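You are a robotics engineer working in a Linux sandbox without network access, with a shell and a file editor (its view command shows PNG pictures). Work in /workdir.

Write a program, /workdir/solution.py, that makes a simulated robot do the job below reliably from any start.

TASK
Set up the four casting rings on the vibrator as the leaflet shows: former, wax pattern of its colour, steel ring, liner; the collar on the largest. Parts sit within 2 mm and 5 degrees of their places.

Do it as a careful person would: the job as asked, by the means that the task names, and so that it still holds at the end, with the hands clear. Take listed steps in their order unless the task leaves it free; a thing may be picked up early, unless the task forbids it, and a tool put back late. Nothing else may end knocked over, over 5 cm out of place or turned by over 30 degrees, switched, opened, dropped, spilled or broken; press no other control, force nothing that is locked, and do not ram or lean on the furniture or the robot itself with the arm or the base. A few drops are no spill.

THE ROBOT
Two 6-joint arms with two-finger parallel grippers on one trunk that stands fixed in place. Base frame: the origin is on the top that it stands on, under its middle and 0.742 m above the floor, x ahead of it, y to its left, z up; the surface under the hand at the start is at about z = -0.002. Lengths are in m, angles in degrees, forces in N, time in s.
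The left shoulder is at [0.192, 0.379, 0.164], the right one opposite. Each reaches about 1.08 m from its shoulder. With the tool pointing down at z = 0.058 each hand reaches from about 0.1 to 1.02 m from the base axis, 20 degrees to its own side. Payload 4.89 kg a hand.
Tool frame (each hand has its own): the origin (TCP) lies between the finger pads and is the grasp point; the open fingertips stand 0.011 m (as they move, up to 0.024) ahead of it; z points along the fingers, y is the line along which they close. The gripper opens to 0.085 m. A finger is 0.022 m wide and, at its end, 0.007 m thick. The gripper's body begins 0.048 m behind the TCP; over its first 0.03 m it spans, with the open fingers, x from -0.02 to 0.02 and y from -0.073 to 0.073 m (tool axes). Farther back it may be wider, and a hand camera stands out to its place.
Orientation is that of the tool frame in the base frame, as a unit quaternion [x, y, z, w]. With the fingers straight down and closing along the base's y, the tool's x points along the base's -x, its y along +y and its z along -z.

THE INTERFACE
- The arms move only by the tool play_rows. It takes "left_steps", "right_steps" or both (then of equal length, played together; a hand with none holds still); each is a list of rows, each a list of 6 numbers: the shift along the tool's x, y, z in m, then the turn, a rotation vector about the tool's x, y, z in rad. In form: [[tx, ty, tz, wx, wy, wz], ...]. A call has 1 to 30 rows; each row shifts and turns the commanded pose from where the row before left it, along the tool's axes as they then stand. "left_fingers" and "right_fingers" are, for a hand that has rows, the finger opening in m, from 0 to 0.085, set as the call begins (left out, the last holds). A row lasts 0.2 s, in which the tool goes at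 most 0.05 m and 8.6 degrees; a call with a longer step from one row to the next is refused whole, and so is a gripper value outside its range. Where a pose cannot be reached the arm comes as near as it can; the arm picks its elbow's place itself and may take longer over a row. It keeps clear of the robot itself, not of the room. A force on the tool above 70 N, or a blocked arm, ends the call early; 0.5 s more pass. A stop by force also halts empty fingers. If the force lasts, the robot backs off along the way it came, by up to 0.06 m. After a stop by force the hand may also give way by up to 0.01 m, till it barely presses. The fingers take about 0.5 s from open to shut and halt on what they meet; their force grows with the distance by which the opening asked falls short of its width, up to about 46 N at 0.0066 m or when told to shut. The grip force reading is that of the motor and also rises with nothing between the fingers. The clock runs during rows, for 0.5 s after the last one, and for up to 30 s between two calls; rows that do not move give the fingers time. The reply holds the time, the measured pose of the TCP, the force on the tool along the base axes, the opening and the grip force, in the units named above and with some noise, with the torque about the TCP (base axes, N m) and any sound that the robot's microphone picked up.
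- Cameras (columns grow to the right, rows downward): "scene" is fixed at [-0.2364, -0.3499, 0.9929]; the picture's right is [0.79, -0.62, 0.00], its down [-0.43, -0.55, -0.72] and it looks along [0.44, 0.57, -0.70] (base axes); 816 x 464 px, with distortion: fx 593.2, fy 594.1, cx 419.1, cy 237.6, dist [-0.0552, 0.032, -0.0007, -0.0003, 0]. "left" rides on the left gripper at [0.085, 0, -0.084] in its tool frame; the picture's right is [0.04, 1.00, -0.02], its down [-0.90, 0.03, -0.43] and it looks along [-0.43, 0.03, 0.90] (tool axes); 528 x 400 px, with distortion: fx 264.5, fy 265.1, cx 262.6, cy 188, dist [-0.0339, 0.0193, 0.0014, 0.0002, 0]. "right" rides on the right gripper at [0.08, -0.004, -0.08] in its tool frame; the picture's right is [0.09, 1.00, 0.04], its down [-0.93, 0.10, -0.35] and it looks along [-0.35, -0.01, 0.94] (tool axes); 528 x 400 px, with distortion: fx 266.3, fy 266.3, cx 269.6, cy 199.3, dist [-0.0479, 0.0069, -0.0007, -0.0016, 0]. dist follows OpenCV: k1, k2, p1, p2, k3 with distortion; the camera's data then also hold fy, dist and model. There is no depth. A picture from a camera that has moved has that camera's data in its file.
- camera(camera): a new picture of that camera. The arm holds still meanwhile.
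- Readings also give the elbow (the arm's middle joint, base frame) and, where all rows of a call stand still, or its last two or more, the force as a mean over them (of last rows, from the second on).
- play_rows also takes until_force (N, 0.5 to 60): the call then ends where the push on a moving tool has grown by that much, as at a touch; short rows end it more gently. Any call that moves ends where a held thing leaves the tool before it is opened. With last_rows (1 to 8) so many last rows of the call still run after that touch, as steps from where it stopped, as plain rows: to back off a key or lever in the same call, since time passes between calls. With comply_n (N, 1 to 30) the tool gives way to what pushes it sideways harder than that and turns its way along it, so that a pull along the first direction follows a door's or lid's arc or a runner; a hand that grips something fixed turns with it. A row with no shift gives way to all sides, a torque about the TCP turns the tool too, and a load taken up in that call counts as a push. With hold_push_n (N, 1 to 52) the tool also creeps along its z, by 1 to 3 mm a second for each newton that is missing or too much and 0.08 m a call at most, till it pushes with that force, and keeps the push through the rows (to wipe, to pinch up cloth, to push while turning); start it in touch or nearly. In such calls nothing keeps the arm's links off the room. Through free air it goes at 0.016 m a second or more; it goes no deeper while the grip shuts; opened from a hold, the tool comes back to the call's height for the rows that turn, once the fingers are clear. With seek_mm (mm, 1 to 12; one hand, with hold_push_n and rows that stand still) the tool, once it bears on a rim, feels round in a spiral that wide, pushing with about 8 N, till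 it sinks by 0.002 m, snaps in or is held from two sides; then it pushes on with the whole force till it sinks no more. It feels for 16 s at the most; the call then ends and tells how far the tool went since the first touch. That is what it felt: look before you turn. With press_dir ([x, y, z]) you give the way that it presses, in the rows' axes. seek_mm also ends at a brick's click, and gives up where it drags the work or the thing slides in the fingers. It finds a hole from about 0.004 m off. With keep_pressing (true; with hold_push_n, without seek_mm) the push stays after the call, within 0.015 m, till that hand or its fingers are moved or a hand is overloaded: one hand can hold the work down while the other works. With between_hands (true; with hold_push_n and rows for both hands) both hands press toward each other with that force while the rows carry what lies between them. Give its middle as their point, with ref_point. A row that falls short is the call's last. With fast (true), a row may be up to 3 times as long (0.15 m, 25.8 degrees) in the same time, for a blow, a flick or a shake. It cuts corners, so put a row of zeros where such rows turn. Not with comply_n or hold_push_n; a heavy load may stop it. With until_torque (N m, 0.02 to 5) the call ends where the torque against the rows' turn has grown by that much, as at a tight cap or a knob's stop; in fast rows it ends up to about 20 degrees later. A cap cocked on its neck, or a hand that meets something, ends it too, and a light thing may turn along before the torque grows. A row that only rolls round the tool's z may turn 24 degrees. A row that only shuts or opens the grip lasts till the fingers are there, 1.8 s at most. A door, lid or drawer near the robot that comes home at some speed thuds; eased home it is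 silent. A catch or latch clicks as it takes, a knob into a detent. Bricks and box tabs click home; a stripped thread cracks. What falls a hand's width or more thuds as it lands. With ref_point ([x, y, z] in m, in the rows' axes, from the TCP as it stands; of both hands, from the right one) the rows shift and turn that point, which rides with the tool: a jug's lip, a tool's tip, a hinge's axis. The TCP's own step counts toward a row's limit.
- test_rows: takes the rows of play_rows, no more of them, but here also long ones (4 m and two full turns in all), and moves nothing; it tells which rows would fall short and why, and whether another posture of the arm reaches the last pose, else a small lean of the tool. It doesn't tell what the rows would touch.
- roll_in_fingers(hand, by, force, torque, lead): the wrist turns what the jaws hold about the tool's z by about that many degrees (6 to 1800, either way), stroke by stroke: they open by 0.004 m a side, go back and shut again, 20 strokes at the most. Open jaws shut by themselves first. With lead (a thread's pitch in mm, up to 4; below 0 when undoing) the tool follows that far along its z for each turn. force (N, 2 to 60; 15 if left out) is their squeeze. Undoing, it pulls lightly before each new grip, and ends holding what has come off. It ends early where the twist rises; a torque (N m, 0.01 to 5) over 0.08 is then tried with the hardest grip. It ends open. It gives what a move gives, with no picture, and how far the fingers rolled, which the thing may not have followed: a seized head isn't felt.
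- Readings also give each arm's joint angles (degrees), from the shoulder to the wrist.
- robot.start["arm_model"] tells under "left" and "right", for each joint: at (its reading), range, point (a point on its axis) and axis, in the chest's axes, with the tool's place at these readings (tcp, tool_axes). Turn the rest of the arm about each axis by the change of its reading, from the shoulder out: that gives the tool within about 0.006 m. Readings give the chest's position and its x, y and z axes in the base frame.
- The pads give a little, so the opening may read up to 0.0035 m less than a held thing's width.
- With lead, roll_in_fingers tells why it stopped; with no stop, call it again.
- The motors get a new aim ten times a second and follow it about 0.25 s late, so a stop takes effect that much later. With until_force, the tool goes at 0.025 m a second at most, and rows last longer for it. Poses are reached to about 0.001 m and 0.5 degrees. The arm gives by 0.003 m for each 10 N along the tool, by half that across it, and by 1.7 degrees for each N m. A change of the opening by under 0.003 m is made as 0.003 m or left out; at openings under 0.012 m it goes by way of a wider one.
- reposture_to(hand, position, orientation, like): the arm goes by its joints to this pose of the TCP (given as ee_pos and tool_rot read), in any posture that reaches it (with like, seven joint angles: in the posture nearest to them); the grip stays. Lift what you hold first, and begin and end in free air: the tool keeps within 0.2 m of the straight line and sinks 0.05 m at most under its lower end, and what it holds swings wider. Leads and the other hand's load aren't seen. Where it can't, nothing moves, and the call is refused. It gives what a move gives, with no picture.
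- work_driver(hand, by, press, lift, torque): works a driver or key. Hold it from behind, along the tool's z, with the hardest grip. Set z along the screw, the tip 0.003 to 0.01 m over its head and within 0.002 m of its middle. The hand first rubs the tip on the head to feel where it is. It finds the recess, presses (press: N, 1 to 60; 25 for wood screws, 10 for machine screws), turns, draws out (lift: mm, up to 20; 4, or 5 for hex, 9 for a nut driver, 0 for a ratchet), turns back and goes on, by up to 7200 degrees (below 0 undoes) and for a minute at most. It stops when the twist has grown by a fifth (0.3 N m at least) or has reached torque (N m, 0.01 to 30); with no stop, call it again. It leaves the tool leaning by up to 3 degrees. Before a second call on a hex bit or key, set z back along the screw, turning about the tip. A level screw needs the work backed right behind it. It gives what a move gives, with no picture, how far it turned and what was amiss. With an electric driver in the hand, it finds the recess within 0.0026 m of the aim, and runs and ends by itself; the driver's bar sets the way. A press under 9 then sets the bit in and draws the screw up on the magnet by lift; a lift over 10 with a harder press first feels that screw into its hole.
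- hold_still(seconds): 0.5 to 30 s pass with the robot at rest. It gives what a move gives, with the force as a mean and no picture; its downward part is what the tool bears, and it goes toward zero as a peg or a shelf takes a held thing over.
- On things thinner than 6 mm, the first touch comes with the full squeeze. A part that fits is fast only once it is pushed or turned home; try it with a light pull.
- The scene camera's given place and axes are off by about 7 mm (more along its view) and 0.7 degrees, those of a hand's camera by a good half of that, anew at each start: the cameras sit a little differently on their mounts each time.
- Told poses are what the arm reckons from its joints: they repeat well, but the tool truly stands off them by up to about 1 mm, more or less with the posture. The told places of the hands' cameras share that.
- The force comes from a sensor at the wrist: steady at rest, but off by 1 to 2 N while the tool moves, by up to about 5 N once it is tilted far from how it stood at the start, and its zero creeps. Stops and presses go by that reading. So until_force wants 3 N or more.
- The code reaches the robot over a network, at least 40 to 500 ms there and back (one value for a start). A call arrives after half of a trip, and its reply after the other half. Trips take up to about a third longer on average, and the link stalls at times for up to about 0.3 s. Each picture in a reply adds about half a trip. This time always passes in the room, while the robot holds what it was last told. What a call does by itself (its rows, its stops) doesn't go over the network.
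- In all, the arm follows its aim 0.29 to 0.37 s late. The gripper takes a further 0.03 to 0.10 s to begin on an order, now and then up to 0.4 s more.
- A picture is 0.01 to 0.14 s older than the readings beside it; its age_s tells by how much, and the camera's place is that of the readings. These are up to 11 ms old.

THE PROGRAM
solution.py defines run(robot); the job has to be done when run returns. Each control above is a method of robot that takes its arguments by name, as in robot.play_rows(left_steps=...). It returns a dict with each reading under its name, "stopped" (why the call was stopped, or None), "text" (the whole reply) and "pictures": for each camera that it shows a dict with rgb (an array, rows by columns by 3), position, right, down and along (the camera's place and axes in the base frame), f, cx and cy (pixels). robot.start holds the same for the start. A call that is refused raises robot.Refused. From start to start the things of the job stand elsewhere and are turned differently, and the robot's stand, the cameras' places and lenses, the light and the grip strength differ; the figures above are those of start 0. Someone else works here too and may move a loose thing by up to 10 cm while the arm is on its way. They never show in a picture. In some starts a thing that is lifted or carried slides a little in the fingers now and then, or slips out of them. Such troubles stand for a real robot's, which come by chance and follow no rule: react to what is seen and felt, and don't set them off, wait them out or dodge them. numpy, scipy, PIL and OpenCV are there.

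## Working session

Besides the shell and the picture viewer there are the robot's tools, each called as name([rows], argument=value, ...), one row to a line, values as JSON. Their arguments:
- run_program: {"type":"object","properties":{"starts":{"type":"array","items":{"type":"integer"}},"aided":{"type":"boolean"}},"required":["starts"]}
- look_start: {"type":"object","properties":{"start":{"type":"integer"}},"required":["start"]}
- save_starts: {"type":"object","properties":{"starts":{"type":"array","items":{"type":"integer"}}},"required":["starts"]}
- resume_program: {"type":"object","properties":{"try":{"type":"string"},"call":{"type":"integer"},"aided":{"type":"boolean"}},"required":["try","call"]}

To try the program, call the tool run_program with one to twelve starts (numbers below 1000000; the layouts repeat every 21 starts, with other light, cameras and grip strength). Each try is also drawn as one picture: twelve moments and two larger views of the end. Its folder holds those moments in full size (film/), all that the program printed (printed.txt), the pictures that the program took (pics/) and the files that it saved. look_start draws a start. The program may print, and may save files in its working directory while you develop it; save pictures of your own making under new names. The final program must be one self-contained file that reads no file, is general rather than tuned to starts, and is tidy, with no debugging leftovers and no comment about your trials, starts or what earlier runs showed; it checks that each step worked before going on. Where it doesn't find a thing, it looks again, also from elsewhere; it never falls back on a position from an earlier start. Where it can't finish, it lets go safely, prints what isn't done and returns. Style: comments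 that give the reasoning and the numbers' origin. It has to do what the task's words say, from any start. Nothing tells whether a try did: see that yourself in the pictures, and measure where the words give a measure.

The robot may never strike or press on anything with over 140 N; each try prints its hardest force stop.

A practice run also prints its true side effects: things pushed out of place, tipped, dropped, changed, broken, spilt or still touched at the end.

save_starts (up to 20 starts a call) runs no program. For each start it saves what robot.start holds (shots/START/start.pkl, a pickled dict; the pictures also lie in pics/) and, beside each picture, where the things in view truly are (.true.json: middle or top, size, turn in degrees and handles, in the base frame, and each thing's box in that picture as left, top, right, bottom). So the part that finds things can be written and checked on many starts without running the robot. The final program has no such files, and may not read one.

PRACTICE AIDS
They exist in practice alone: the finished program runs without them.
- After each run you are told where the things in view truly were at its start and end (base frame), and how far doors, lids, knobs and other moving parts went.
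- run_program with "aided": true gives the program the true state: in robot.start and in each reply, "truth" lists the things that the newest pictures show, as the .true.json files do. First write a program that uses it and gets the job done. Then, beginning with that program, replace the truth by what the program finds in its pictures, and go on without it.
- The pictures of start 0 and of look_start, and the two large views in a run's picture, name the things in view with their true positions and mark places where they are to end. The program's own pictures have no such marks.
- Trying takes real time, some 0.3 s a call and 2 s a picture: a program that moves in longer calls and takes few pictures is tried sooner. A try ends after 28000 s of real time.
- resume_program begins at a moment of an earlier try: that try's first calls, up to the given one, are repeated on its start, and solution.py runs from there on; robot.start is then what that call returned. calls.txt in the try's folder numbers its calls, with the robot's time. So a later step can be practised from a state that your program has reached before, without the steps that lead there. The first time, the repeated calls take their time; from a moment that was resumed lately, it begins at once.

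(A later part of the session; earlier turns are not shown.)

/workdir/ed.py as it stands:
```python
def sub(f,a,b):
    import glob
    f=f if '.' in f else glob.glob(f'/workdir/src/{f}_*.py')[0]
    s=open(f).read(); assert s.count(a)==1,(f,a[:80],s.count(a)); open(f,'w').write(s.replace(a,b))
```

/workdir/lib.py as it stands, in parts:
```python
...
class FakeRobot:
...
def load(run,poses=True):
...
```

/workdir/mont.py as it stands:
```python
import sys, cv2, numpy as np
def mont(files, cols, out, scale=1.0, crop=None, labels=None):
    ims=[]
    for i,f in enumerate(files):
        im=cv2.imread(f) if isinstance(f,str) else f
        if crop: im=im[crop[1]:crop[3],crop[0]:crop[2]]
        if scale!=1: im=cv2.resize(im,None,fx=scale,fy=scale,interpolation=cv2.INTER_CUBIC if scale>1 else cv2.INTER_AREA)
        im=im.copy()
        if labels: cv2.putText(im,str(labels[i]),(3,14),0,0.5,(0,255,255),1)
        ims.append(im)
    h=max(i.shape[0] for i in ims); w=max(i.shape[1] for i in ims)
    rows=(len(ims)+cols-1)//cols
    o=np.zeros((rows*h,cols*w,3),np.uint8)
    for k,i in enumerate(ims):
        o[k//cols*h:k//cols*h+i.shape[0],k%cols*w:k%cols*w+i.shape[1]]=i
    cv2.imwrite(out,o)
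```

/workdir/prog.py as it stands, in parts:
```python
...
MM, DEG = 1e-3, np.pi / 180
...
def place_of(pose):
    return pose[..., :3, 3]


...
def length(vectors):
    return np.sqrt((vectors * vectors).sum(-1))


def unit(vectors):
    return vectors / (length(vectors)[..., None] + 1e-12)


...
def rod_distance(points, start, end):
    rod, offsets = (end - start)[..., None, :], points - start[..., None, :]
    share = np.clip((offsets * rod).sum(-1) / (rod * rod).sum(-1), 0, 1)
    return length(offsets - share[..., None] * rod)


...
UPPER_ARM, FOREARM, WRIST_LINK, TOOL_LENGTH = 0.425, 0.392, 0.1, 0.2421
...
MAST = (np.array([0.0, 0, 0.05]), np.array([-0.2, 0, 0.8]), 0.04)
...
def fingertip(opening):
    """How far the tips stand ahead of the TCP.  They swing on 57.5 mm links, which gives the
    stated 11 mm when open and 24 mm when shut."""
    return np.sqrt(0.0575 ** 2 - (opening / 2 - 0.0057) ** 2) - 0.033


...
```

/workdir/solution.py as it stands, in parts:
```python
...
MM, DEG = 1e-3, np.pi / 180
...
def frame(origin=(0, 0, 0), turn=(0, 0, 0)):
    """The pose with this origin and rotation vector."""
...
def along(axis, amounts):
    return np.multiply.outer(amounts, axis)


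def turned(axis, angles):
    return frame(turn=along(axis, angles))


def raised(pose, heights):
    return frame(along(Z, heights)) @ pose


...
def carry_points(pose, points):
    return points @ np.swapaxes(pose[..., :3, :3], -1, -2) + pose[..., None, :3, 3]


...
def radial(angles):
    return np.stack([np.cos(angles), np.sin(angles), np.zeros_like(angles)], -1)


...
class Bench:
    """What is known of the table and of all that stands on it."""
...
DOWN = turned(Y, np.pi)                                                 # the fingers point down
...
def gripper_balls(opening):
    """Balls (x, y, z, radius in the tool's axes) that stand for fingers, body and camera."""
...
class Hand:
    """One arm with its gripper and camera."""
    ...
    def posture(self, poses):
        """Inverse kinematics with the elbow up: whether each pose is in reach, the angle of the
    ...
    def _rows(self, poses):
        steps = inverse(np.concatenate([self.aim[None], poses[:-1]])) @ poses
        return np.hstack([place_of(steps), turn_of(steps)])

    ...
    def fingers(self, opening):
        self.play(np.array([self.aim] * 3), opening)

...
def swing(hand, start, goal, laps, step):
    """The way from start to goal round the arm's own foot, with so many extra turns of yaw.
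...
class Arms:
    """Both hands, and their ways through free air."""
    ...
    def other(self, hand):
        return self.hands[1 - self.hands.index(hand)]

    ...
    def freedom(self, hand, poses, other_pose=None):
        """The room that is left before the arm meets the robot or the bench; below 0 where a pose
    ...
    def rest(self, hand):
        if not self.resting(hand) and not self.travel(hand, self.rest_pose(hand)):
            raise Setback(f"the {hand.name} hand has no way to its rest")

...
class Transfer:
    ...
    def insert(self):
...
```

View /workdir/tmp/m.png

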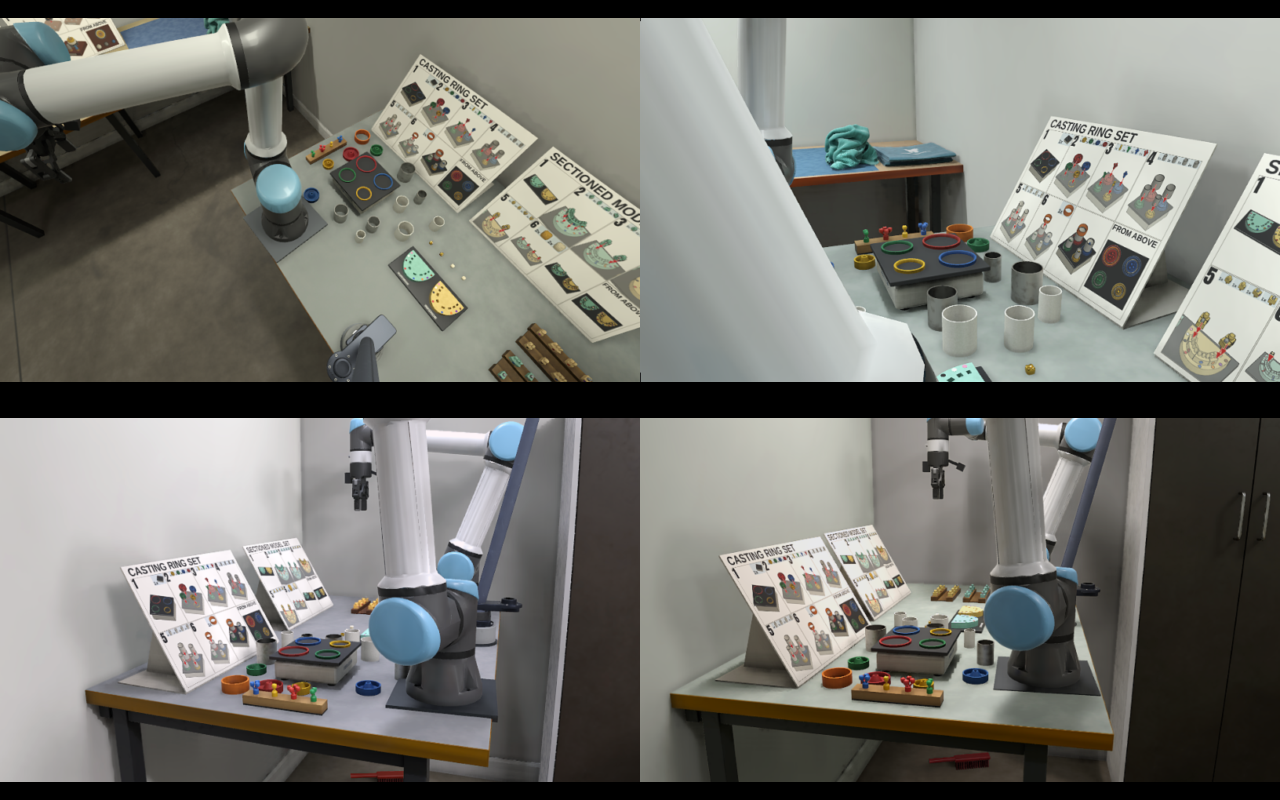

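```bash
cd /workdir && ls shots | head -50 | tr '\n' ' '; ls shots/2 shots/2/pics; python - <<'E'
import json,glob,numpy as np,os
for s in sorted(map(int,os.listdir('shots'))):
    T={}
    for f in glob.glob(f'shots/{s}/pics/*.true.json'):
        j=json.load(open(f)); 
        for t in (j if isinstance(j,list) else j.get('things',j.get('truth'))): T[t['name']]=t
    L=sorted((round(float(np.hypot(t['centre'][0]-.06,t['centre'][1]-.42)),3),n,t['centre'][:2]) for n,t in T.items() if 'centre' in t and ('former' in n or 'ring' in n and 'leaf' not in n or 'pattern' in n))
    print(s,len(L),L[:3])
E
grep -h "test_rows\|fall short" -r runs/00[4-9]*/printed.txt runs/00[4-9]*/*.txt 2>/dev/null | grep -i "short" | cut -c1-420 | sort | uniq | shuf -n 6 --random-source=prog.py
```

```text
0 1 10 11 12 13 14 15 16 17 18 19 2 20 3 4 5 6 7 8 9 shots/2:
pics
start.pkl

shots/2/pics:
000_left.json
000_left.png
000_left.true.json
000_right.json
000_right.png
000_right.true.json
000_scene.json
000_scene.png
000_scene.true.json
0 16 [(0.17, 'blue rubber former', [0.23, 0.426]), (0.187, 'small casting ring', [0.192, 0.287]), (0.278, 'green wax pattern', [0.315, 0.531])]
1 16 [(0.147, 'small casting ring', [0.185, 0.343]), (0.184, 'blue rubber former', [0.226, 0.499]), (0.258, 'mini ring liner', [0.212, 0.211])]
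2 12 [(0.127, 'blue rubber former', [0.185, 0.44]), (0.18, 'medium casting ring', [0.209, 0.319]), (0.244, 'mini ring liner', [0.204, 0.223])]
3 16 [(0.145, 'small casting ring', [0.185, 0.346]), (0.169, 'blue rubber former', [0.223, 0.465]), (0.203, 'mini ring liner', [0.176, 0.253])]
4 16 [(0.154, 'small casting ring', [0.169, 0.311]), (0.163, 'yellow rubber former', [0.222, 0.435]), (0.208, 'blue rubber former', [0.244, 0.516])]
5 15 [(0.117, 'blue rubber former', [0.172, 0.386]), (0.2, 'yellow rubber former', [0.257, 0.383]), (0.218, 'small casting ring', [0.136, 0.216])]
6 16 [(0.118, 'small casting ring', [0.153, 0.347]), (0.151, 'blue rubber former', [0.209, 0.443]), (0.268, 'green wax pattern', [0.286, 0.564])]
7 15 [(0.177, 'medium casting ring', [0.223, 0.35]), (0.245, 'small casting ring', [0.238, 0.251]), (0.277, 'green wax pattern', [0.294, 0.568])]
8 14 [(0.188, 'medium casting ring', [0.2, 0.294]), (0.227, 'small casting ring', [0.179, 0.227]), (0.281, 'yellow rubber former', [0.338, 0.464])]
9 16 [(0.178, 'yellow rubber former', [0.238, 0.422]), (0.182, 'blue rubber former', [0.222, 0.503]), (0.215, 'small casting ring', [0.229, 0.287])]
10 15 [(0.171, 'yellow rubber former', [0.228, 0.39]), (0.182, 'blue rubber former', [0.225, 0.496]), (0.211, 'small casting ring', [0.188, 0.252])]
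11 16 [(0.137, 'small casting ring', [0.186, 0.367]), (0.147, 'blue rubber former', [0.199, 0.468]), (0.239, 'mini ring liner', [0.234, 0.256])]
12 16 [(0.138, 'small casting ring', [0.162, 0.327]), (0.16, 'blue rubber former', [0.214, 0.464]), (0.222, 'mini ring liner', [0.163, 0.223])]
13 15 [(0.184, 'medium casting ring', [0.232, 0.354]), (0.222, 'blue rubber former', [0.262, 0.511]), (0.26, 'large ring liner', [0.248, 0.24])]
14 16 [(0.187, 'small casting ring', [0.18, 0.277]), (0.244, 'blue rubber former', [0.292, 0.495]), (0.246, 'mini ring liner', [0.193, 0.213])]
15 16 [(0.132, 'yellow rubber former', [0.192, 0.43]), (0.153, 'blue rubber former', [0.189, 0.502]), (0.186, 'small casting ring', [0.207, 0.306])]
16 14 [(0.2, 'small casting ring', [0.156, 0.244]), (0.234, 'green wax pattern', [0.222, 0.589]), (0.265, 'red wax pattern', [0.262, 0.591])]
17 15 [(0.136, 'blue rubber former', [0.183, 0.477]), (0.185, 'small casting ring', [0.193, 0.292]), (0.215, 'mini ring liner', [0.169, 0.235])]
18 16 [(0.173, 'blue rubber former', [0.232, 0.437]), (0.189, 'small casting ring', [0.214, 0.311]), (0.224, 'yellow rubber former', [0.266, 0.507])]
19 16 [(0.138, 'blue rubber former', [0.197, 0.403]), (0.224, 'yellow rubber former', [0.253, 0.533]), (0.235, 'small casting ring', [0.211, 0.24])]
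20 16 [(0.174, 'small casting ring', [0.183, 0.297]), (0.203, 'blue rubber former', [0.262, 0.44]), (0.207, 'medium casting ring', [0.255, 0.352])]
left hand would fall short: row 11, 12, 13 (row 11: the arm would meet the robot's body; short by 0.005 m and 0.0 degrees; another posture of the arm reaches the last pose)
0.2 left hand would fall short: row 23, 24, 25, 26, 27, 28, 29, 30 (row 23: the arm would meet the robot's body; short by 0.004 m and 0.0 degrees; no clear posture reaches the last pose from here; it does with the tool turned by [-6.0, 13.0, 3.0] degrees about the base axes)
left hand would fall short: row 11, 12, 13, 14 (row 11: the arm would meet the robot's body; short by 0.01 m and 0.0 degrees; no clear posture reaches the last pose from here; it does with the tool turned by [-21.0, 21.0, 0.0] degrees about the base axes)
0.2 left hand would fall short: row 29, 30 (row 29: the arm would meet the robot's body; short by 0.006 m and 0.0 degrees; no clear posture reaches the last pose from here; it does with the tool turned by [6.0, 13.0, 5.0] degrees about the base axes)
0.2 left hand would fall short: row 21, 22, 23, 24, 25, 26, 27, 28, 29, 30 (row 21: the arm would meet the robot's body; short by 0.004 m and 0.0 degrees; no clear posture reaches the last pose from here; it does with the tool turned by [-6.0, 29.0, 0.0] degrees about the base axes)
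0.2 left hand would fall short: row 18, 19, 20, 21, 22, 23, 24, 25, 26, 27, 28, 29, 30 (row 18: the arm would meet the robot's body; short by 0.008 m and 0.0 degrees; no clear posture reaches the last pose from here; it does with the tool turned by [9.0, 29.0, 0.0] degrees about the base axes)
```

```bash
cd /workdir && cat > exp1.py <<'E'

import pickle, time
def run(robot):
    bench = Bench(); arms = Arms(robot, bench); L, R = arms.hands
    rng = np.random.default_rng(int(robot.start['pictures']['scene']['rgb'].sum()))
    data = []; t0 = time.time()
    for hand, budget in ((L, 130), (R, 330)):
        arms.rest(arms.other(hand))
        for k, opening in enumerate((0.06, 0.02)):
            hand.fingers(opening); t1 = time.time()
            while time.time() - t1 < budget * (0.7, 0.3)[k]:
                b = rng.uniform(-60, 50) * DEG; z = rng.choice([0.025, 0.025, 0.055, 0.1])
                turn = turned(Z, rng.uniform(-np.pi, np.pi)) @ DOWN @ turned(Y, rng.uniform(-50, 50) * DEG) @ turned(X, rng.uniform(-25, 25) * DEG * rng.integers(2))
                radii = np.linspace(0.235, 0.085, 24)
                poses = frame(L.shoulder * (X + Y) + along(radial(np.array(b)), radii) + z * Z) @ turn
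                if arms.freedom(hand, poses[0]) < -0.0: continue
                balls = gripper_balls(opening)
                if (carry_points(poses[0], balls[:, :3])[:, 2] - balls[:, 3]).min() < -0.02: continue
                for laps in (0, -1, 1):
                    way = swing(hand, hand.aim, raised(poses[0], .0), laps, 0.015)
                    if np.abs(np.diff(hand.posture(np.concatenate([hand.aim[None], way]))[1])).max() < np.pi: break
                way = way[np.linspace(0, len(way) - 1, 7).round().astype(int)[1:]]
                rows = hand._rows(np.concatenate([way, poses]))
                try: text = robot.test_rows(**{f'{hand.name}_steps': rows.tolist()})['text']
                except robot.Refused as e: text = 'REFUSED ' + str(e)
                data.append(dict(hand=hand.name, opening=opening, poses=poses, text=text, other=arms.other(hand).pose))
    pickle.dump(dict(start={k: v for k, v in robot.start.items()}, data=data), open('exp.pkl', 'wb'))
    print(len(data), round(time.time() - t0))
E
cat src/[a-e]_*.py exp1.py > solution.py; python -m py_compile solution.py
```

```text
(no output)
```

run_program(starts=[2,5,6], aided=true)

```text
start 2: the program ran to its end; ended at 101 s after 8 calls; force stops 0; side effects: none; picture: runs/013_start2/film.png
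truly, at the start (base frame, m): red rubber former middle [0.41, 0.484, 0.003], turned -95.0 degrees; large casting ring middle [0.494, 0.294, 0.021], turned -84.0 degrees; large ring liner middle [0.32, 0.149, 0.019], turned -102.0 degrees; blue rubber former middle [0.185, 0.44, 0.003], turned -121.0 degrees; blue wax pattern middle [0.412, 0.547, 0.021], turned -95.0 degrees; medium casting ring middle [0.209, 0.319, 0.019], turned -106.0 degrees; medium ring liner middle [0.385, 0.22, 0.017], turned -79.0 degrees; green rubber former middle [0.499, 0.438, 0.003], turned -116.0 degrees; small casting ring middle [0.262, 0.227, 0.017], turned -107.0 degrees; small ring liner middle [0.424, 0.099, 0.016], turned -104.0 degrees; mini casting ring middle [0.458, 0.197, 0.016], turned -78.0 degrees; mini ring liner middle [0.204, 0.223, 0.014], turned -76.0 degrees; orange overflow collar middle [0.501, 0.518, 0.004], turned 177.0 degrees; gold crown middle [0.368, 0.024, -0.003], turned -95.0 degrees; gold crown middle [0.371, 0.069, -0.003], turned -95.0 degrees; porcelain crown middle [0.364, -0.022, -0.003], turned -95.0 degrees
truly, at the end (base frame, m): red rubber former middle [0.41, 0.484, 0.003], turned -95.0 degrees; red wax pattern middle [0.33, 0.556, 0.021], turned -95.0 degrees; large casting ring middle [0.494, 0.294, 0.021], turned -84.0 degrees; large ring liner middle [0.32, 0.149, 0.019], turned -102.0 degrees; blue rubber former middle [0.185, 0.44, 0.003], turned -121.0 degrees; blue wax pattern middle [0.412, 0.547, 0.021], turned -95.0 degrees; medium casting ring middle [0.209, 0.319, 0.019], turned -106.0 degrees; medium ring liner middle [0.385, 0.22, 0.017], turned -79.0 degrees; green rubber former middle [0.499, 0.438, 0.003], turned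 -116.0 degrees; green wax pattern middle [0.289, 0.559, 0.021], turned -95.0 degrees; small casting ring middle [0.262, 0.227, 0.017], turned -107.0 degrees; small ring liner middle [0.424, 0.099, 0.016], turned -104.0 degrees; yellow rubber former middle [0.315, 0.503, 0.003], turned -92.0 degrees; mini casting ring middle [0.458, 0.197, 0.016], turned -78.0 degrees; mini ring liner middle [0.204, 0.223, 0.014], turned -76.0 degrees; orange overflow collar middle [0.501, 0.518, 0.004], turned 177.0 degrees
0 509

start 5: the program ran to its end; ended at 104 s after 8 calls; force stops 0; side effects: none; picture: runs/013_start5/film.png
truly, at the start (base frame, m): red wax pattern middle [0.324, 0.451, 0.021], turned -97.0 degrees; large casting ring middle [0.456, 0.129, 0.02], turned -113.0 degrees; large ring liner middle [0.294, 0.054, 0.019], turned -91.0 degrees; blue rubber former middle [0.172, 0.386, 0.002], turned -105.0 degrees; blue wax pattern middle [0.405, 0.439, 0.021], turned -97.0 degrees; medium casting ring middle [0.3, 0.122, 0.019], turned -102.0 degrees; medium ring liner middle [0.368, 0.022, 0.017], turned -79.0 degrees; green rubber former middle [0.494, 0.359, 0.002], turned -93.0 degrees; green wax pattern middle [0.283, 0.456, 0.021], turned -97.0 degrees; small casting ring middle [0.136, 0.216, 0.017], turned -121.0 degrees; small ring liner middle [0.45, 0.059, 0.016], turned -84.0 degrees; yellow rubber former middle [0.257, 0.383, 0.002], turned -85.0 degrees; yellow wax pattern middle [0.365, 0.446, 0.021], turned -97.0 degrees; mini casting ring middle [0.444, 0.219, 0.016], turned -86.0 degrees; mini ring liner middle [0.176, 0.141, 0.014], turned -61.0 degrees; orange overflow collar middle [0.49, 0.435, 0.004], turned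 179.0 degrees
truly, at the end (base frame, m): red wax pattern middle [0.324, 0.451, 0.021], turned -97.0 degrees; large casting ring middle [0.456, 0.129, 0.02], turned -113.0 degrees; large ring liner middle [0.294, 0.054, 0.019], turned -91.0 degrees; blue wax pattern middle [0.405, 0.439, 0.021], turned -97.0 degrees; medium casting ring middle [0.3, 0.122, 0.019], turned -102.0 degrees; medium ring liner middle [0.368, 0.022, 0.017], turned -79.0 degrees; green rubber former middle [0.494, 0.359, 0.002], turned -93.0 degrees; green wax pattern middle [0.283, 0.456, 0.021], turned -97.0 degrees; small ring liner middle [0.45, 0.059, 0.016], turned -84.0 degrees; yellow rubber former middle [0.257, 0.383, 0.002], turned -85.0 degrees; yellow wax pattern middle [0.365, 0.446, 0.021], turned -97.0 degrees; mini casting ring middle [0.444, 0.219, 0.016], turned -86.0 degrees; mini ring liner middle [0.176, 0.141, 0.014], turned -61.0 degrees; orange overflow collar middle [0.49, 0.435, 0.004], turned 179.0 degrees; sectioned model leaflet middle [0.578, -0.31, 0.125], turned -97.0 degrees; porcelain crown middle [0.329, -0.172, -0.003], turned -97.0 degrees
0 510

start 6: the program ran to its end; ended at 102 s after 8 calls; force stops 0; side effects: none; picture: runs/013_start6/film.png
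truly, at the start (base frame, m): red rubber former middle [0.407, 0.493, 0.004], turned -93.0 degrees; red wax pattern middle [0.325, 0.562, 0.022], turned -93.0 degrees; large casting ring middle [0.492, 0.316, 0.021], turned -97.0 degrees; large ring liner middle [0.254, 0.228, 0.02], turned -65.0 degrees; blue rubber former middle [0.209, 0.443, 0.004], turned -81.0 degrees; blue wax pattern middle [0.405, 0.557, 0.022], turned -93.0 degrees; medium casting ring middle [0.349, 0.223, 0.02], turned -84.0 degrees; medium ring liner middle [0.32, 0.148, 0.018], turned -113.0 degrees; green rubber former middle [0.482, 0.396, 0.004], turned -96.0 degrees; green wax pattern middle [0.286, 0.564, 0.022], turned -93.0 degrees; small casting ring middle [0.153, 0.347, 0.018], turned -95.0 degrees; small ring liner middle [0.486, 0.195, 0.017], turned -66.0 degrees; yellow rubber former middle [0.341, 0.482, 0.004], turned -92.0 degrees; yellow wax pattern middle [0.365, 0.56, 0.022], turned -93.0 degrees; mini casting ring middle [0.426, 0.209, 0.017], turned -93.0 degrees; mini ring liner middle [0.198, 0.153, 0.015], turned -83.0 degrees
truly, at the end (base frame, m): red rubber former middle [0.407, 0.493, 0.004], turned -93.0 degrees; red wax pattern middle [0.325, 0.562, 0.022], turned -93.0 degrees; large casting ring middle [0.492, 0.316, 0.021], turned -97.0 degrees; large ring liner middle [0.254, 0.228, 0.02], turned -65.0 degrees; blue rubber former middle [0.209, 0.443, 0.004], turned -81.0 degrees; blue wax pattern middle [0.405, 0.557, 0.022], turned -93.0 degrees; medium casting ring middle [0.349, 0.223, 0.02], turned -84.0 degrees; medium ring liner middle [0.32, 0.148, 0.018], turned -113.0 degrees; green rubber former middle [0.482, 0.396, 0.004], turned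 -96.0 degrees; green wax pattern middle [0.286, 0.564, 0.022], turned -93.0 degrees; small casting ring middle [0.153, 0.347, 0.018], turned -95.0 degrees; small ring liner middle [0.486, 0.195, 0.017], turned -66.0 degrees; yellow rubber former middle [0.341, 0.482, 0.004], turned -92.0 degrees; yellow wax pattern middle [0.365, 0.56, 0.022], turned -93.0 degrees; mini casting ring middle [0.426, 0.209, 0.017], turned -93.0 degrees; orange overflow collar middle [0.479, 0.504, 0.005], turned 164.0 degrees
0 507
```

```bash
cd /workdir && python - <<'E'
from ed import sub
sub('exp1.py',"        arms.rest(arms.other(hand))\n","        bench.zones = Bench().zones; arms.rest(arms.other(hand)); bench.zones = []; bench.table = -0.1\n")
sub('exp1.py',"((L, 130), (R, 330))","((L, 150), (R, 250))")
E
cat src/[a-e]_*.py exp1.py > solution.py; cat > tmp/fake.py <<'E'
import sys,os; sys.path.insert(0,'/workdir'); os.chdir('/workdir/tmp')
import solution as S, pickle, time
class F:
    Refused=KeyError
    start=pickle.load(open('/workdir/shots/2/start.pkl','rb'))
    def test_rows(s,**k): return {'text':'ok'}
S.Arms.rest=lambda s,h:None; S.Hand.fingers=lambda s,o:None
t=time.time; S.time=type('T',(),{'time':staticmethod(lambda:t()*60)})
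S.run(F())
E
python tmp/fake.py
```

```text
3535 402
```

run_program(starts=[2,5], aided=true)

```text
start 2: the program crashed; ended at 57 s after 814 calls; force stops 0; side effects: none; picture: runs/014_start2/film.png
truly, at the start (base frame, m): red rubber former middle [0.41, 0.484, 0.003], turned -95.0 degrees; large casting ring middle [0.494, 0.294, 0.021], turned -84.0 degrees; large ring liner middle [0.32, 0.149, 0.019], turned -102.0 degrees; blue rubber former middle [0.185, 0.44, 0.003], turned -121.0 degrees; blue wax pattern middle [0.412, 0.547, 0.021], turned -95.0 degrees; medium casting ring middle [0.209, 0.319, 0.019], turned -106.0 degrees; medium ring liner middle [0.385, 0.22, 0.017], turned -79.0 degrees; green rubber former middle [0.499, 0.438, 0.003], turned -116.0 degrees; small casting ring middle [0.262, 0.227, 0.017], turned -107.0 degrees; small ring liner middle [0.424, 0.099, 0.016], turned -104.0 degrees; mini casting ring middle [0.458, 0.197, 0.016], turned -78.0 degrees; mini ring liner middle [0.204, 0.223, 0.014], turned -76.0 degrees; orange overflow collar middle [0.501, 0.518, 0.004], turned 177.0 degrees; gold crown middle [0.368, 0.024, -0.003], turned -95.0 degrees; gold crown middle [0.371, 0.069, -0.003], turned -95.0 degrees; porcelain crown middle [0.364, -0.022, -0.003], turned -95.0 degrees
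truly, at the end (base frame, m): red rubber former middle [0.41, 0.484, 0.003], turned -95.0 degrees; large casting ring middle [0.494, 0.294, 0.021], turned -84.0 degrees; large ring liner middle [0.32, 0.149, 0.019], turned -102.0 degrees; blue rubber former middle [0.185, 0.44, 0.003], turned -121.0 degrees; blue wax pattern middle [0.412, 0.547, 0.021], turned -95.0 degrees; medium casting ring middle [0.209, 0.319, 0.019], turned -106.0 degrees; medium ring liner middle [0.385, 0.22, 0.017], turned -79.0 degrees; green rubber former middle [0.499, 0.438, 0.003], turned -116.0 degrees; small casting ring middle [0.262, 0.227, 0.017], turned -107.0 degrees; small ring liner middle [0.424, 0.099, 0.016], turned -104.0 degrees; mini casting ring middle [0.458, 0.197, 0.016], turned -78.0 degrees; mini ring liner middle [0.204, 0.223, 0.014], turned -76.0 degrees; orange overflow collar middle [0.501, 0.518, 0.004], turned 177.0 degrees; sectioned model leaflet middle [0.615, -0.195, 0.135], turned -95.0 degrees; porcelain crown middle [0.36, -0.067, -0.003], turned -95.0 degrees
Traceback (most recent call last):
  File "solution.py", line 856, in run
    bench.zones = Bench().zones; arms.rest(arms.other(hand)); bench.zones = []; bench.table = -0.1
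                                 ~~~~~~~~~^^^^^^^^^^^^^^^^^^
  File "solution.py", line 828, in rest
    raise Setback(f"the {hand.name} hand has no way to its rest")
<run_path>.Setback: the left hand has no way to its rest

start 5: the program crashed; ended at 54 s after 872 calls; force stops 0; side effects: none; picture: runs/014_start5/film.png
truly, at the start (base frame, m): red wax pattern middle [0.324, 0.451, 0.021], turned -97.0 degrees; large casting ring middle [0.456, 0.129, 0.02], turned -113.0 degrees; large ring liner middle [0.294, 0.054, 0.019], turned -91.0 degrees; blue rubber former middle [0.172, 0.386, 0.002], turned -105.0 degrees; blue wax pattern middle [0.405, 0.439, 0.021], turned -97.0 degrees; medium casting ring middle [0.3, 0.122, 0.019], turned -102.0 degrees; medium ring liner middle [0.368, 0.022, 0.017], turned -79.0 degrees; green rubber former middle [0.494, 0.359, 0.002], turned -93.0 degrees; green wax pattern middle [0.283, 0.456, 0.021], turned -97.0 degrees; small casting ring middle [0.136, 0.216, 0.017], turned -121.0 degrees; small ring liner middle [0.45, 0.059, 0.016], turned -84.0 degrees; yellow rubber former middle [0.257, 0.383, 0.002], turned -85.0 degrees; yellow wax pattern middle [0.365, 0.446, 0.021], turned -97.0 degrees; mini casting ring middle [0.444, 0.219, 0.016], turned -86.0 degrees; mini ring liner middle [0.176, 0.141, 0.014], turned -61.0 degrees; orange overflow collar middle [0.49, 0.435, 0.004], turned 179.0 degrees
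truly, at the end (base frame, m): red wax pattern middle [0.324, 0.451, 0.021], turned -97.0 degrees; large casting ring middle [0.456, 0.129, 0.02], turned -113.0 degrees; large ring liner middle [0.294, 0.054, 0.019], turned -91.0 degrees; blue wax pattern middle [0.405, 0.439, 0.021], turned -97.0 degrees; medium casting ring middle [0.3, 0.122, 0.019], turned -102.0 degrees; medium ring liner middle [0.368, 0.022, 0.017], turned -79.0 degrees; green rubber former middle [0.494, 0.359, 0.002], turned -93.0 degrees; green wax pattern middle [0.283, 0.456, 0.021], turned -97.0 degrees; small ring liner middle [0.45, 0.059, 0.016], turned -84.0 degrees; yellow rubber former middle [0.257, 0.383, 0.002], turned -85.0 degrees; yellow wax pattern middle [0.365, 0.446, 0.021], turned -97.0 degrees; mini casting ring middle [0.444, 0.219, 0.016], turned -86.0 degrees; mini ring liner middle [0.176, 0.141, 0.014], turned -61.0 degrees; orange overflow collar middle [0.49, 0.435, 0.004], turned 179.0 degrees; sectioned model leaflet middle [0.578, -0.31, 0.125], turned -97.0 degrees; porcelain crown middle [0.329, -0.172, -0.003], turned -97.0 degrees
Traceback (most recent call last):
  File "solution.py", line 856, in run
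    bench.zones = Bench().zones; arms.rest(arms.other(hand)); bench.zones = []; bench.table = -0.1
                                 ~~~~~~~~~^^^^^^^^^^^^^^^^^^
  File "solution.py", line 828, in rest
    raise Setback(f"the {hand.name} hand has no way to its rest")
<run_path>.Setback: the left hand has no way to its rest
```

```bash
cd /workdir && python - <<'E'
from ed import sub
sub('exp1.py',"bench.zones = Bench().zones; arms","bench.zones = Bench().zones; bench.table = 0; arms")
sub('exp1.py',"    pickle.dump(","        pickle.dump(")
E
cat src/[a-e]_*.py exp1.py > solution.py; python tmp/fake.py
```

```text
3484 403
```

run_program(starts=[2,5], aided=true)

```text
start 2: the program ran to its end; ended at 150 s after 2198 calls; force stops 0; side effects: none; picture: runs/015_start2/film.png
truly, at the start (base frame, m): red rubber former middle [0.41, 0.484, 0.003], turned -95.0 degrees; large casting ring middle [0.494, 0.294, 0.021], turned -84.0 degrees; large ring liner middle [0.32, 0.149, 0.019], turned -102.0 degrees; blue rubber former middle [0.185, 0.44, 0.003], turned -121.0 degrees; blue wax pattern middle [0.412, 0.547, 0.021], turned -95.0 degrees; medium casting ring middle [0.209, 0.319, 0.019], turned -106.0 degrees; medium ring liner middle [0.385, 0.22, 0.017], turned -79.0 degrees; green rubber former middle [0.499, 0.438, 0.003], turned -116.0 degrees; small casting ring middle [0.262, 0.227, 0.017], turned -107.0 degrees; small ring liner middle [0.424, 0.099, 0.016], turned -104.0 degrees; mini casting ring middle [0.458, 0.197, 0.016], turned -78.0 degrees; mini ring liner middle [0.204, 0.223, 0.014], turned -76.0 degrees; orange overflow collar middle [0.501, 0.518, 0.004], turned 177.0 degrees; gold crown middle [0.368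, 0.024, -0.003], turned -95.0 degrees; gold crown middle [0.371, 0.069, -0.003], turned -95.0 degrees; porcelain crown middle [0.364, -0.022, -0.003], turned -95.0 degrees
truly, at the end (base frame, m): red rubber former middle [0.41, 0.484, 0.003], turned -95.0 degrees; red wax pattern middle [0.33, 0.556, 0.021], turned -95.0 degrees; large casting ring middle [0.494, 0.294, 0.021], turned -84.0 degrees; large ring liner middle [0.32, 0.149, 0.019], turned -102.0 degrees; blue rubber former middle [0.185, 0.44, 0.003], turned -121.0 degrees; blue wax pattern middle [0.412, 0.547, 0.021], turned -95.0 degrees; medium casting ring middle [0.209, 0.319, 0.019], turned -106.0 degrees; medium ring liner middle [0.385, 0.22, 0.017], turned -79.0 degrees; green rubber former middle [0.499, 0.438, 0.003], turned -116.0 degrees; green wax pattern middle [0.289, 0.559, 0.021], turned -95.0 degrees; small casting ring middle [0.262, 0.227, 0.017], turned -107.0 degrees; small ring liner middle [0.424, 0.099, 0.016], turned -104.0 degrees; yellow rubber former middle [0.315, 0.503, 0.003], turned -92.0 degrees; mini casting ring middle [0.458, 0.197, 0.016], turned -78.0 degrees; mini ring liner middle [0.204, 0.223, 0.014], turned -76.0 degrees; orange overflow collar middle [0.501, 0.518, 0.004], turned 177.0 degrees
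2190 409

start 5: the program ran to its end; ended at 141 s after 2292 calls; force stops 0; side effects: none; picture: runs/015_start5/film.png
truly, at the start (base frame, m): red wax pattern middle [0.324, 0.451, 0.021], turned -97.0 degrees; large casting ring middle [0.456, 0.129, 0.02], turned -113.0 degrees; large ring liner middle [0.294, 0.054, 0.019], turned -91.0 degrees; blue rubber former middle [0.172, 0.386, 0.002], turned -105.0 degrees; blue wax pattern middle [0.405, 0.439, 0.021], turned -97.0 degrees; medium casting ring middle [0.3, 0.122, 0.019], turned -102.0 degrees; medium ring liner middle [0.368, 0.022, 0.017], turned -79.0 degrees; green rubber former middle [0.494, 0.359, 0.002], turned -93.0 degrees; green wax pattern middle [0.283, 0.456, 0.021], turned -97.0 degrees; small casting ring middle [0.136, 0.216, 0.017], turned -121.0 degrees; small ring liner middle [0.45, 0.059, 0.016], turned -84.0 degrees; yellow rubber former middle [0.257, 0.383, 0.002], turned -85.0 degrees; yellow wax pattern middle [0.365, 0.446, 0.021], turned -97.0 degrees; mini casting ring middle [0.444, 0.219, 0.016], turned -86.0 degrees; mini ring liner middle [0.176, 0.141, 0.014], turned -61.0 degrees; orange overflow collar middle [0.49, 0.435, 0.004], turned 179.0 degrees
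truly, at the end (base frame, m): red wax pattern middle [0.324, 0.451, 0.021], turned -97.0 degrees; large casting ring middle [0.456, 0.129, 0.02], turned -113.0 degrees; large ring liner middle [0.294, 0.054, 0.019], turned -91.0 degrees; blue wax pattern middle [0.405, 0.439, 0.021], turned -97.0 degrees; medium casting ring middle [0.3, 0.122, 0.019], turned -102.0 degrees; medium ring liner middle [0.368, 0.022, 0.017], turned -79.0 degrees; green rubber former middle [0.494, 0.359, 0.002], turned -93.0 degrees; green wax pattern middle [0.283, 0.456, 0.021], turned -97.0 degrees; small ring liner middle [0.45, 0.059, 0.016], turned -84.0 degrees; yellow rubber former middle [0.257, 0.383, 0.002], turned -85.0 degrees; yellow wax pattern middle [0.365, 0.446, 0.021], turned -97.0 degrees; mini casting ring middle [0.444, 0.219, 0.016], turned -86.0 degrees; mini ring liner middle [0.176, 0.141, 0.014], turned -61.0 degrees; orange overflow collar middle [0.49, 0.435, 0.004], turned 179.0 degrees; sectioned model leaflet middle [0.578, -0.31, 0.125], turned -97.0 degrees; porcelain crown middle [0.329, -0.172, -0.003], turned -97.0 degrees
2284 409
```

```bash
cd /workdir && export OMP_NUM_THREADS=1 && cat > t8.py <<'E'
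from lib import *
import re,collections
data=[]
for s in (2,5):
    E=pickle.load(open(f'runs/015_start{s}/exp.pkl','rb')); b=Bench(); b.zones=[]; b.table=-.2; arms=Arms(FakeRobot(E['start']),b); H={h.name:h for h in arms.hands}
    for d in E['data']:
        m=re.search(r'fall short: row ([\d, ]+)\(row (\d+): ([^;]*); short by ([\d.]+) m and ([\d.]+)',d['text'])
        d['rows']=[int(x) for x in m[1].split(',')] if m else []; d['why']=m[3] if m else ('ok' if 'short' not in d['text'] else d['text'][:60]); d['short']=float(m[4]) if m else 0
        d['H']=H[d['hand']]; d['arms']=arms
        data.append(d)
if __name__=='__main__':
    print(collections.Counter((d['hand'],d['why'],bool(d['rows']) and d['rows'][0]<=7) for d in data))
    names=['foot','shoulder','upper','elbow','fore','w1','w2','w3']
    st=collections.defaultdict(list)
    for d in data:
        if not d['rows'] or d['rows'][0]<=8: continue
        h=d['H']; arms=d['arms']; k=d['rows'][0]-7; dirn=unit(place_of(d['poses'][0])-place_of(d['poses'][1])); P=frame(dirn*d['short'])@d['poses'][k]
        reached,roll,rods=h.posture(P)
        if 'meet' not in d['why']: st[d['hand'],d['why'],bool(reached)].append(0); continue
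        body=[('own '+n,r) for n,r in zip(names,rods[:3])]+[('oth '+n,r) for n,r in zip(names,arms.other(h).posture(d['other'])[2])]+[('mast',MAST)]
        balls=gripper_balls(d['opening']); nb=len(balls)
        mv=[(n,np.array([a+(b_-a)*s for s in np.linspace(0,1,6)]),r) for n,(a,b_,r) in zip(names[4:],rods[4:])]
        for n,sl in (('finger',slice(0,nb-7)),('knuckle',slice(nb-7,nb-4)),('body',slice(nb-4,nb-3)),('back',slice(nb-3,nb-2)),('bracket',slice(nb-2,nb-1)),('cam',slice(nb-1,nb))):
            mv.append((n,carry_points(P,balls[sl,:3]),balls[sl,3]))
        g=min(((rod_distance(pts,a,b_)-r-rr).min(),bn,n) for bn,(a,b_,rr) in body for n,pts,r in mv if not(n=='fore' and bn.startswith('own')))
        st[d['hand'],g[1],g[2]].append(g[0]*1000)
    for k,v in sorted(st.items(),key=str): print(k,len(v),np.percentile(v,[0,10,50,90,100]).round())
E
python t8.py
```

```text
Counter({('left', "the arm would meet the robot's body", False): 1644, ('right', "the arm would meet the robot's body", False): 1577, ('right', 'the arm would meet the other arm', False): 1147, ('right', "the arm would meet the robot's body", True): 40, ('left', 'joint 6 at its end (1 is at the shoulder)', False): 28, ('left', "the arm would meet the robot's body", True): 20, ('right', 'ok', False): 14, ('right', 'joint 3 at its end (1 is at the shoulder)', False): 3, ('right', 'joint 6 at its end (1 is at the shoulder)', False): 1})
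('left', 'joint 6 at its end (1 is at the shoulder)', False) 28 [0. 0. 0. 0. 0.]
('left', 'mast', 'fore') 4 [21. 22. 24. 25. 25.]
('left', 'own foot', 'cam') 101 [-3. -1. 13. 23. 33.]
('left', 'own foot', 'finger') 232 [-3.  9. 27. 37. 40.]
('left', 'own foot', 'knuckle') 6 [10. 13. 17. 26. 28.]
('left', 'own foot', 'w1') 180 [33. 33. 34. 34. 36.]
('left', 'own shoulder', 'back') 147 [10. 16. 23. 29. 38.]
('left', 'own shoulder', 'cam') 436 [-20.  -9.   1.  18.  35.]
('left', 'own shoulder', 'finger') 48 [11. 17. 23. 28. 31.]
('left', 'own shoulder', 'knuckle') 279 [ 1. 11. 22. 28. 39.]
('left', 'own upper', 'w2') 211 [27. 31. 33. 34. 36.]
('right', 'joint 3 at its end (1 is at the shoulder)', False) 3 [0. 0. 0. 0. 0.]
('right', 'joint 6 at its end (1 is at the shoulder)', False) 1 [0. 0. 0. 0. 0.]
('right', 'mast', 'w2') 2 [37. 37. 38. 38. 38.]
('right', 'oth foot', 'back') 363 [-6. -0.  8. 25. 54.]
('right', 'oth foot', 'cam') 594 [-22. -10.  -1.  21.  59.]
('right', 'oth foot', 'finger') 525 [-9.  9. 26. 36. 41.]
('right', 'oth foot', 'knuckle') 839 [-4.  6. 20. 33. 70.]
('right', 'oth foot', 'w2') 11 [41. 42. 47. 63. 67.]
('right', 'oth foot', 'w3') 112 [-2.  3. 14. 30. 61.]
('right', 'oth shoulder', 'back') 31 [ 5.  7. 21. 49. 70.]
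('right', 'oth shoulder', 'cam') 142 [-16.  -7.   4.  24.  44.]
('right', 'oth shoulder', 'finger') 5 [ 4.  5.  9. 12. 14.]
('right', 'oth shoulder', 'knuckle') 70 [-0.  4. 13. 26. 57.]
('right', 'oth upper', 'cam') 2 [15. 15. 16. 17. 17.]
('right', 'oth upper', 'w3') 11 [41. 52. 61. 70. 71.]
```

```bash
cd /workdir && export OMP_NUM_THREADS=1 && cat > t9.py <<'E'
from t8 import *
S=[]
for d in data:
    if not d['rows'] or d['rows'][0]<=8 or 'meet' not in d['why']: continue
    h=d['H']; arms=d['arms']; k=d['rows'][0]-7; dirn=unit(place_of(d['poses'][0])-place_of(d['poses'][1])); P=frame(dirn*d['short'])@d['poses'][k]
    reached,roll,rods=h.posture(P); body=rods if h.name=='left' else arms.other(h).posture(d['other'])[2]
    S.append(dict(P=P,o=d['opening'],rods=np.array([r[:2] for r in rods]),body=np.array([r[:2] for r in body]),right=h.name=='right',oa='other' in d['why'],short=d['short']))
A={k:np.array([s[k] for s in S]) for k in S[0]}
pickle.dump(A,open('tmp/A.pkl','wb'))
print(np.percentile(A['short'],[0,10,50,90,100]))
import matplotlib; matplotlib.use('Agg'); import matplotlib.pyplot as plt
E
python t9.py; cat > t10.py <<'E'
from lib import *
A=pickle.load(open('tmp/A.pkl','rb'))
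P0=dict(f1y=7,f1z=10,f1r=12, f2y=17,f2z=48,f2r=18, ky=35,kc=.3,kz=-68,kr=22, b1z=-110,b1r=45,b2z=-150,b2r=42, cx=85,cz=-90,cr=25, w1=40,w2=40,w3=40,w3len=90,w2ext=20,w3ext=20,
 basez=-120,baser=75,footr=60,foottop=20,footbot=-60,shlen=20,shr=60,upr=50,m_own=25,m_oth=40)
keys=list(P0)
def gaps(p,A):
    g={k:v*MM for k,v in p.items()}; o=A['o']; tip=fingertip(o); z=0*o
    B=[(z,s*(o/2+g['f1y']),tip-g['f1z'],z+g['f1r']) for s in (-1,1)]+[(z,s*(o/2+g['f2y']),tip-g['f2z'],z+g['f2r']) for s in (-1,1)]+[(z,s*(o*p['kc']+g['ky']),z+g['kz'],z+g['kr']) for s in (-1,1)]
    B+=[(z,z,z+g['b1z'],z+g['b1r']),(z,z,z+g['b2z'],z+g['b2r']),(z+g['cx'],z,z+g['cz'],z+g['cr'])]
    B+=[(z,z,z-TOOL_LENGTH+t,z+g['w3']) for t in np.linspace(-g['w3ext'],g['w3len'],4)]
    B=np.array(B).transpose(2,0,1); pts=np.einsum('nij,nkj->nki',A['P'][:,:3,:3],B[...,:3])+A['P'][:,None,:3,3]; r=B[...,3]
    sh=np.linspace(0,1,4)[None,:,None]
    for i,n in ((5,'w1'),(6,'w2')):
        a,b=A['rods'][:,i,0],A['rods'][:,i,1]; pts=np.concatenate([pts,a[:,None]+(b-a)[:,None]*sh],1); r=np.concatenate([r,np.full((len(o),4),g[n])],1)
    s=A['body'][:,1,0]; root=A['body'][:,2,0]; inw=unit(root-s); m=np.where(A['right'],g['m_oth'],g['m_own'])[:,None]
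    G=[length(pts-(s+g['basez']*Z)[:,None])-g['baser']-g['m_own'], rod_distance(pts,s+g['footbot']*Z,s+g['foottop']*Z)-g['footr']-m,
       rod_distance(pts,s,root+g['shlen']*inw)-g['shr']-m, rod_distance(pts,root,A['body'][:,2,1])-g['upr']-m]
    return np.stack(G,1)-r[:,None]
x0=np.array([P0[k] for k in keys],float)
f=lambda x:np.concatenate([gaps(dict(zip(keys,x)),A).min((1,2))/MM,(x-x0)*.3])
x=least_squares(f,x0,loss='soft_l1',f_scale=3,max_nfev=40).x; p=dict(zip(keys,x)); print({k:round(v,1) for k,v in p.items()})
G=gaps(p,A)/MM; e=G.min((1,2)); i,j=np.unravel_index(G.reshape(len(G),-1).argmin(1),G.shape[1:])
mn=['f1']*2+['f2']*2+['k']*2+['b1','b2','cam']+['w3']*4+['w1']*4+['w2']*4
import collections; st=collections.defaultdict(list)
for n in range(len(e)): st[int(A['right'][n]),int(A['oa'][n]),['base','foot','sh','up'][i[n]],mn[j[n]]].append(e[n])
for k,v in sorted(st.items()): print(k,len(v),np.percentile(v,[0,10,50,90,100]).round())
print(np.percentile(e,[0,1,10,50,90,99,100]).round(1))
E
python t10.py
```

```text
[0.   0.   0.01 0.01 0.01]
{'f1y': np.float64(5.8), 'f1z': np.float64(10.7), 'f1r': np.float64(4.7), 'f2y': np.float64(18.3), 'f2z': np.float64(58.6), 'f2r': np.float64(18.1), 'ky': np.float64(41.0), 'kc': np.float64(0.1), 'kz': np.float64(-69.6), 'kr': np.float64(23.7), 'b1z': np.float64(-97.6), 'b1r': np.float64(53.7), 'b2z': np.float64(-150.0), 'b2r': np.float64(41.6), 'cx': np.float64(79.2), 'cz': np.float64(-103.0), 'cr': np.float64(17.7), 'w1': np.float64(40.0), 'w2': np.float64(35.2), 'w3': np.float64(44.5), 'w3len': np.float64(78.0), 'w2ext': np.float64(20.0), 'w3ext': np.float64(43.0), 'basez': np.float64(-123.0), 'baser': np.float64(77.0), 'footr': np.float64(47.5), 'foottop': np.float64(4.6), 'footbot': np.float64(-60.0), 'shlen': np.float64(20.0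), 'shr': np.float64(48.2), 'upr': np.float64(63.5), 'm_own': np.float64(26.2), 'm_oth': np.float64(31.7)}
(0, 0, 'base', 'f1') 328 [-14.  -7.   1.   8.  13.]
(0, 0, 'base', 'f2') 21 [-5. -4. -0.  4.  5.]
(0, 0, 'foot', 'f2') 3 [6. 6. 9. 9. 9.]
(0, 0, 'sh', 'cam') 48 [-11.  -8.  -2.   7.  18.]
(0, 0, 'sh', 'f2') 4 [-6. -6.  2.  9. 10.]
(0, 0, 'sh', 'k') 30 [-7. -5.  1.  8. 10.]
(0, 0, 'up', 'b1') 133 [-8. -5.  0.  3. 17.]
(0, 0, 'up', 'cam') 220 [-6. -3. -0.  2.  9.]
(0, 0, 'up', 'f1') 2 [7. 8. 8. 8. 8.]
(0, 0, 'up', 'f2') 68 [-2. -1.  1.  4.  9.]
(0, 0, 'up', 'k') 258 [-5. -3.  0.  3. 12.]
(0, 0, 'up', 'w2') 529 [-8. -3. -0.  3. 17.]
(1, 0, 'base', 'b1') 18 [-11.  -8.  -1.   4.  12.]
(1, 0, 'base', 'cam') 31 [-8. -6. -0. 14. 24.]
(1, 0, 'base', 'f1') 469 [-16.  -6.   1.   8.  14.]
(1, 0, 'base', 'f2') 513 [-13.  -7.   0.   5.  17.]
(1, 0, 'base', 'k') 294 [-14.  -6.   2.   6.  30.]
(1, 0, 'foot', 'b1') 3 [-5. -5. -3. -2. -2.]
(1, 0, 'foot', 'cam') 1 [4. 4. 4. 4. 4.]
(1, 0, 'foot', 'k') 21 [-6. -5. -2.  2. 15.]
(1, 0, 'foot', 'w3') 24 [-10.  -8.   0.  16.  23.]
(1, 0, 'sh', 'b1') 3 [-3. -1.  4. 14. 16.]
(1, 0, 'sh', 'cam') 6 [-8. -8.  2.  9. 13.]
(1, 0, 'sh', 'k') 15 [-14. -11.  -2.   8.  26.]
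(1, 0, 'sh', 'w3') 8 [-9. -8. 13. 25. 31.]
(1, 0, 'up', 'b1') 3 [ 1.  3. 10. 18. 20.]
(1, 0, 'up', 'cam') 14 [-8. -7.  0.  7. 11.]
(1, 0, 'up', 'k') 10 [-7. -6. 21. 25. 26.]
(1, 0, 'up', 'w3') 127 [-20.  -8.   5.  19.  27.]
(1, 1, 'base', 'b1') 65 [-10.  -3.  -0.   3.   4.]
(1, 1, 'base', 'cam') 17 [-20. -18. -12.  -8.  -6.]
(1, 1, 'base', 'f1') 124 [-20. -16.  -5.   3.  13.]
(1, 1, 'base', 'f2') 39 [-11.  -8.  -2.   2.   4.]
(1, 1, 'base', 'k') 10 [-11.  -9.  -3.  -0.   0.]
(1, 1, 'foot', 'b1') 76 [-16.  -7.  -1.   4.  10.]
(1, 1, 'foot', 'cam') 175 [-12.  -4.   2.   8.  14.]
(1, 1, 'foot', 'f2') 20 [-2. -1.  1.  2.  4.]
(1, 1, 'foot', 'k') 38 [-10.  -4.  -0.   2.   4.]
(1, 1, 'foot', 'w3') 51 [-15. -11.  -5.   1.   8.]
(1, 1, 'sh', 'b1') 75 [-17.  -5.   2.   8.  12.]
(1, 1, 'sh', 'cam') 146 [-14.  -5.   2.   7.  15.]
(1, 1, 'sh', 'f2') 19 [-14.  -8.  -1.   2.   3.]
(1, 1, 'sh', 'k') 199 [-16.  -6.  -1.   3.   8.]
(1, 1, 'sh', 'w3') 9 [-8. -7. -3.  1.  5.]
(1, 1, 'up', 'b1') 2 [-8. -7. -3.  0.  1.]
(1, 1, 'up', 'cam') 43 [-12. -11.  -9.  -3.   5.]
(1, 1, 'up', 'f2') 2 [-12. -10.  -2.   6.   8.]
(1, 1, 'up', 'k') 9 [-14. -13. -11.  -6.   2.]
(1, 1, 'up', 'w3') 28 [-21. -13.  -6.   1.   4.]
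[-21.4 -14.3  -6.6   0.1   5.9  16.6  31.1]Traceback (most recent call last):
  File "/workdir/t9.py", line 11, in <module>
    import matplotlib; matplotlib.use('Agg'); import matplotlib.pyplot as plt
    ^^^^^^^^^^^^^^^^^
ModuleNotFoundError: No module named 'matplotlib'
```

```bash
cd /workdir && export OMP_NUM_THREADS=1 && python - <<'E'
from lib import *
A=pickle.load(open('tmp/A.pkl','rb'))
import collections
print(collections.Counter(np.round(A['short']*1000)))
# plot nearest fingertip positions at boundary for low samples
im=np.full((800,1300,3),255,np.uint8)
for k in range(len(A['o'])):
    P=A['P'][k]; o=A['o'][k]
    balls=gripper_balls(o); pts=carry_points(P,balls[:,:3]); r=balls[:,3]
    for q,rr in zip(pts[:-7],r[:-7]):
        if q[2]-rr<0.012: cv2.circle(im,(int(100+q[0]*2000),int(400-(q[1]-.42)*2000)),1,(255,0,0),-1)
        rad=np.hypot(q[0]-.06,q[1]-.42)
        cv2.circle(im,(int(700+rad*3000),int(700-q[2]*3000)),max(1,int(rr*3000)),(0,160,0),1)
for x in np.arange(0,.26,.02): cv2.line(im,(int(100+x*2000),0),(int(100+x*2000),800),(0,0,0),1); cv2.putText(im,f'{x:.2f}'[1:],(int(100+x*2000),12),0,.4,(0,0,255))
for y in np.arange(-.18,.2,.02): cv2.line(im,(100,int(400-y*2000)),(600,int(400-y*2000)),(0,0,0),1); cv2.putText(im,f'{y:.2f}',(50,int(400-y*2000)),0,.4,(0,0,255))
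for x in np.arange(0,.2,.02): cv2.line(im,(int(700+x*3000),0),(int(700+x*3000),800),(0,0,0),1); cv2.putText(im,f'{x:.2f}'[1:],(int(700+x*3000),12),0,.4,(0,0,255))
for y in np.arange(0,.22,.02): cv2.line(im,(700,int(700-y*3000)),(1300,int(700-y*3000)),(0,0,0),1); cv2.putText(im,f'{y:.2f}',(660,int(700-y*3000)),0,.4,(0,0,255))
cv2.imwrite('tmp/m.png',im)
E
```

```text
Counter({np.float64(7.0): 965, np.float64(6.0): 652, np.float64(8.0): 569, np.float64(5.0): 552, np.float64(4.0): 549, np.float64(3.0): 546, np.float64(9.0): 518})
```

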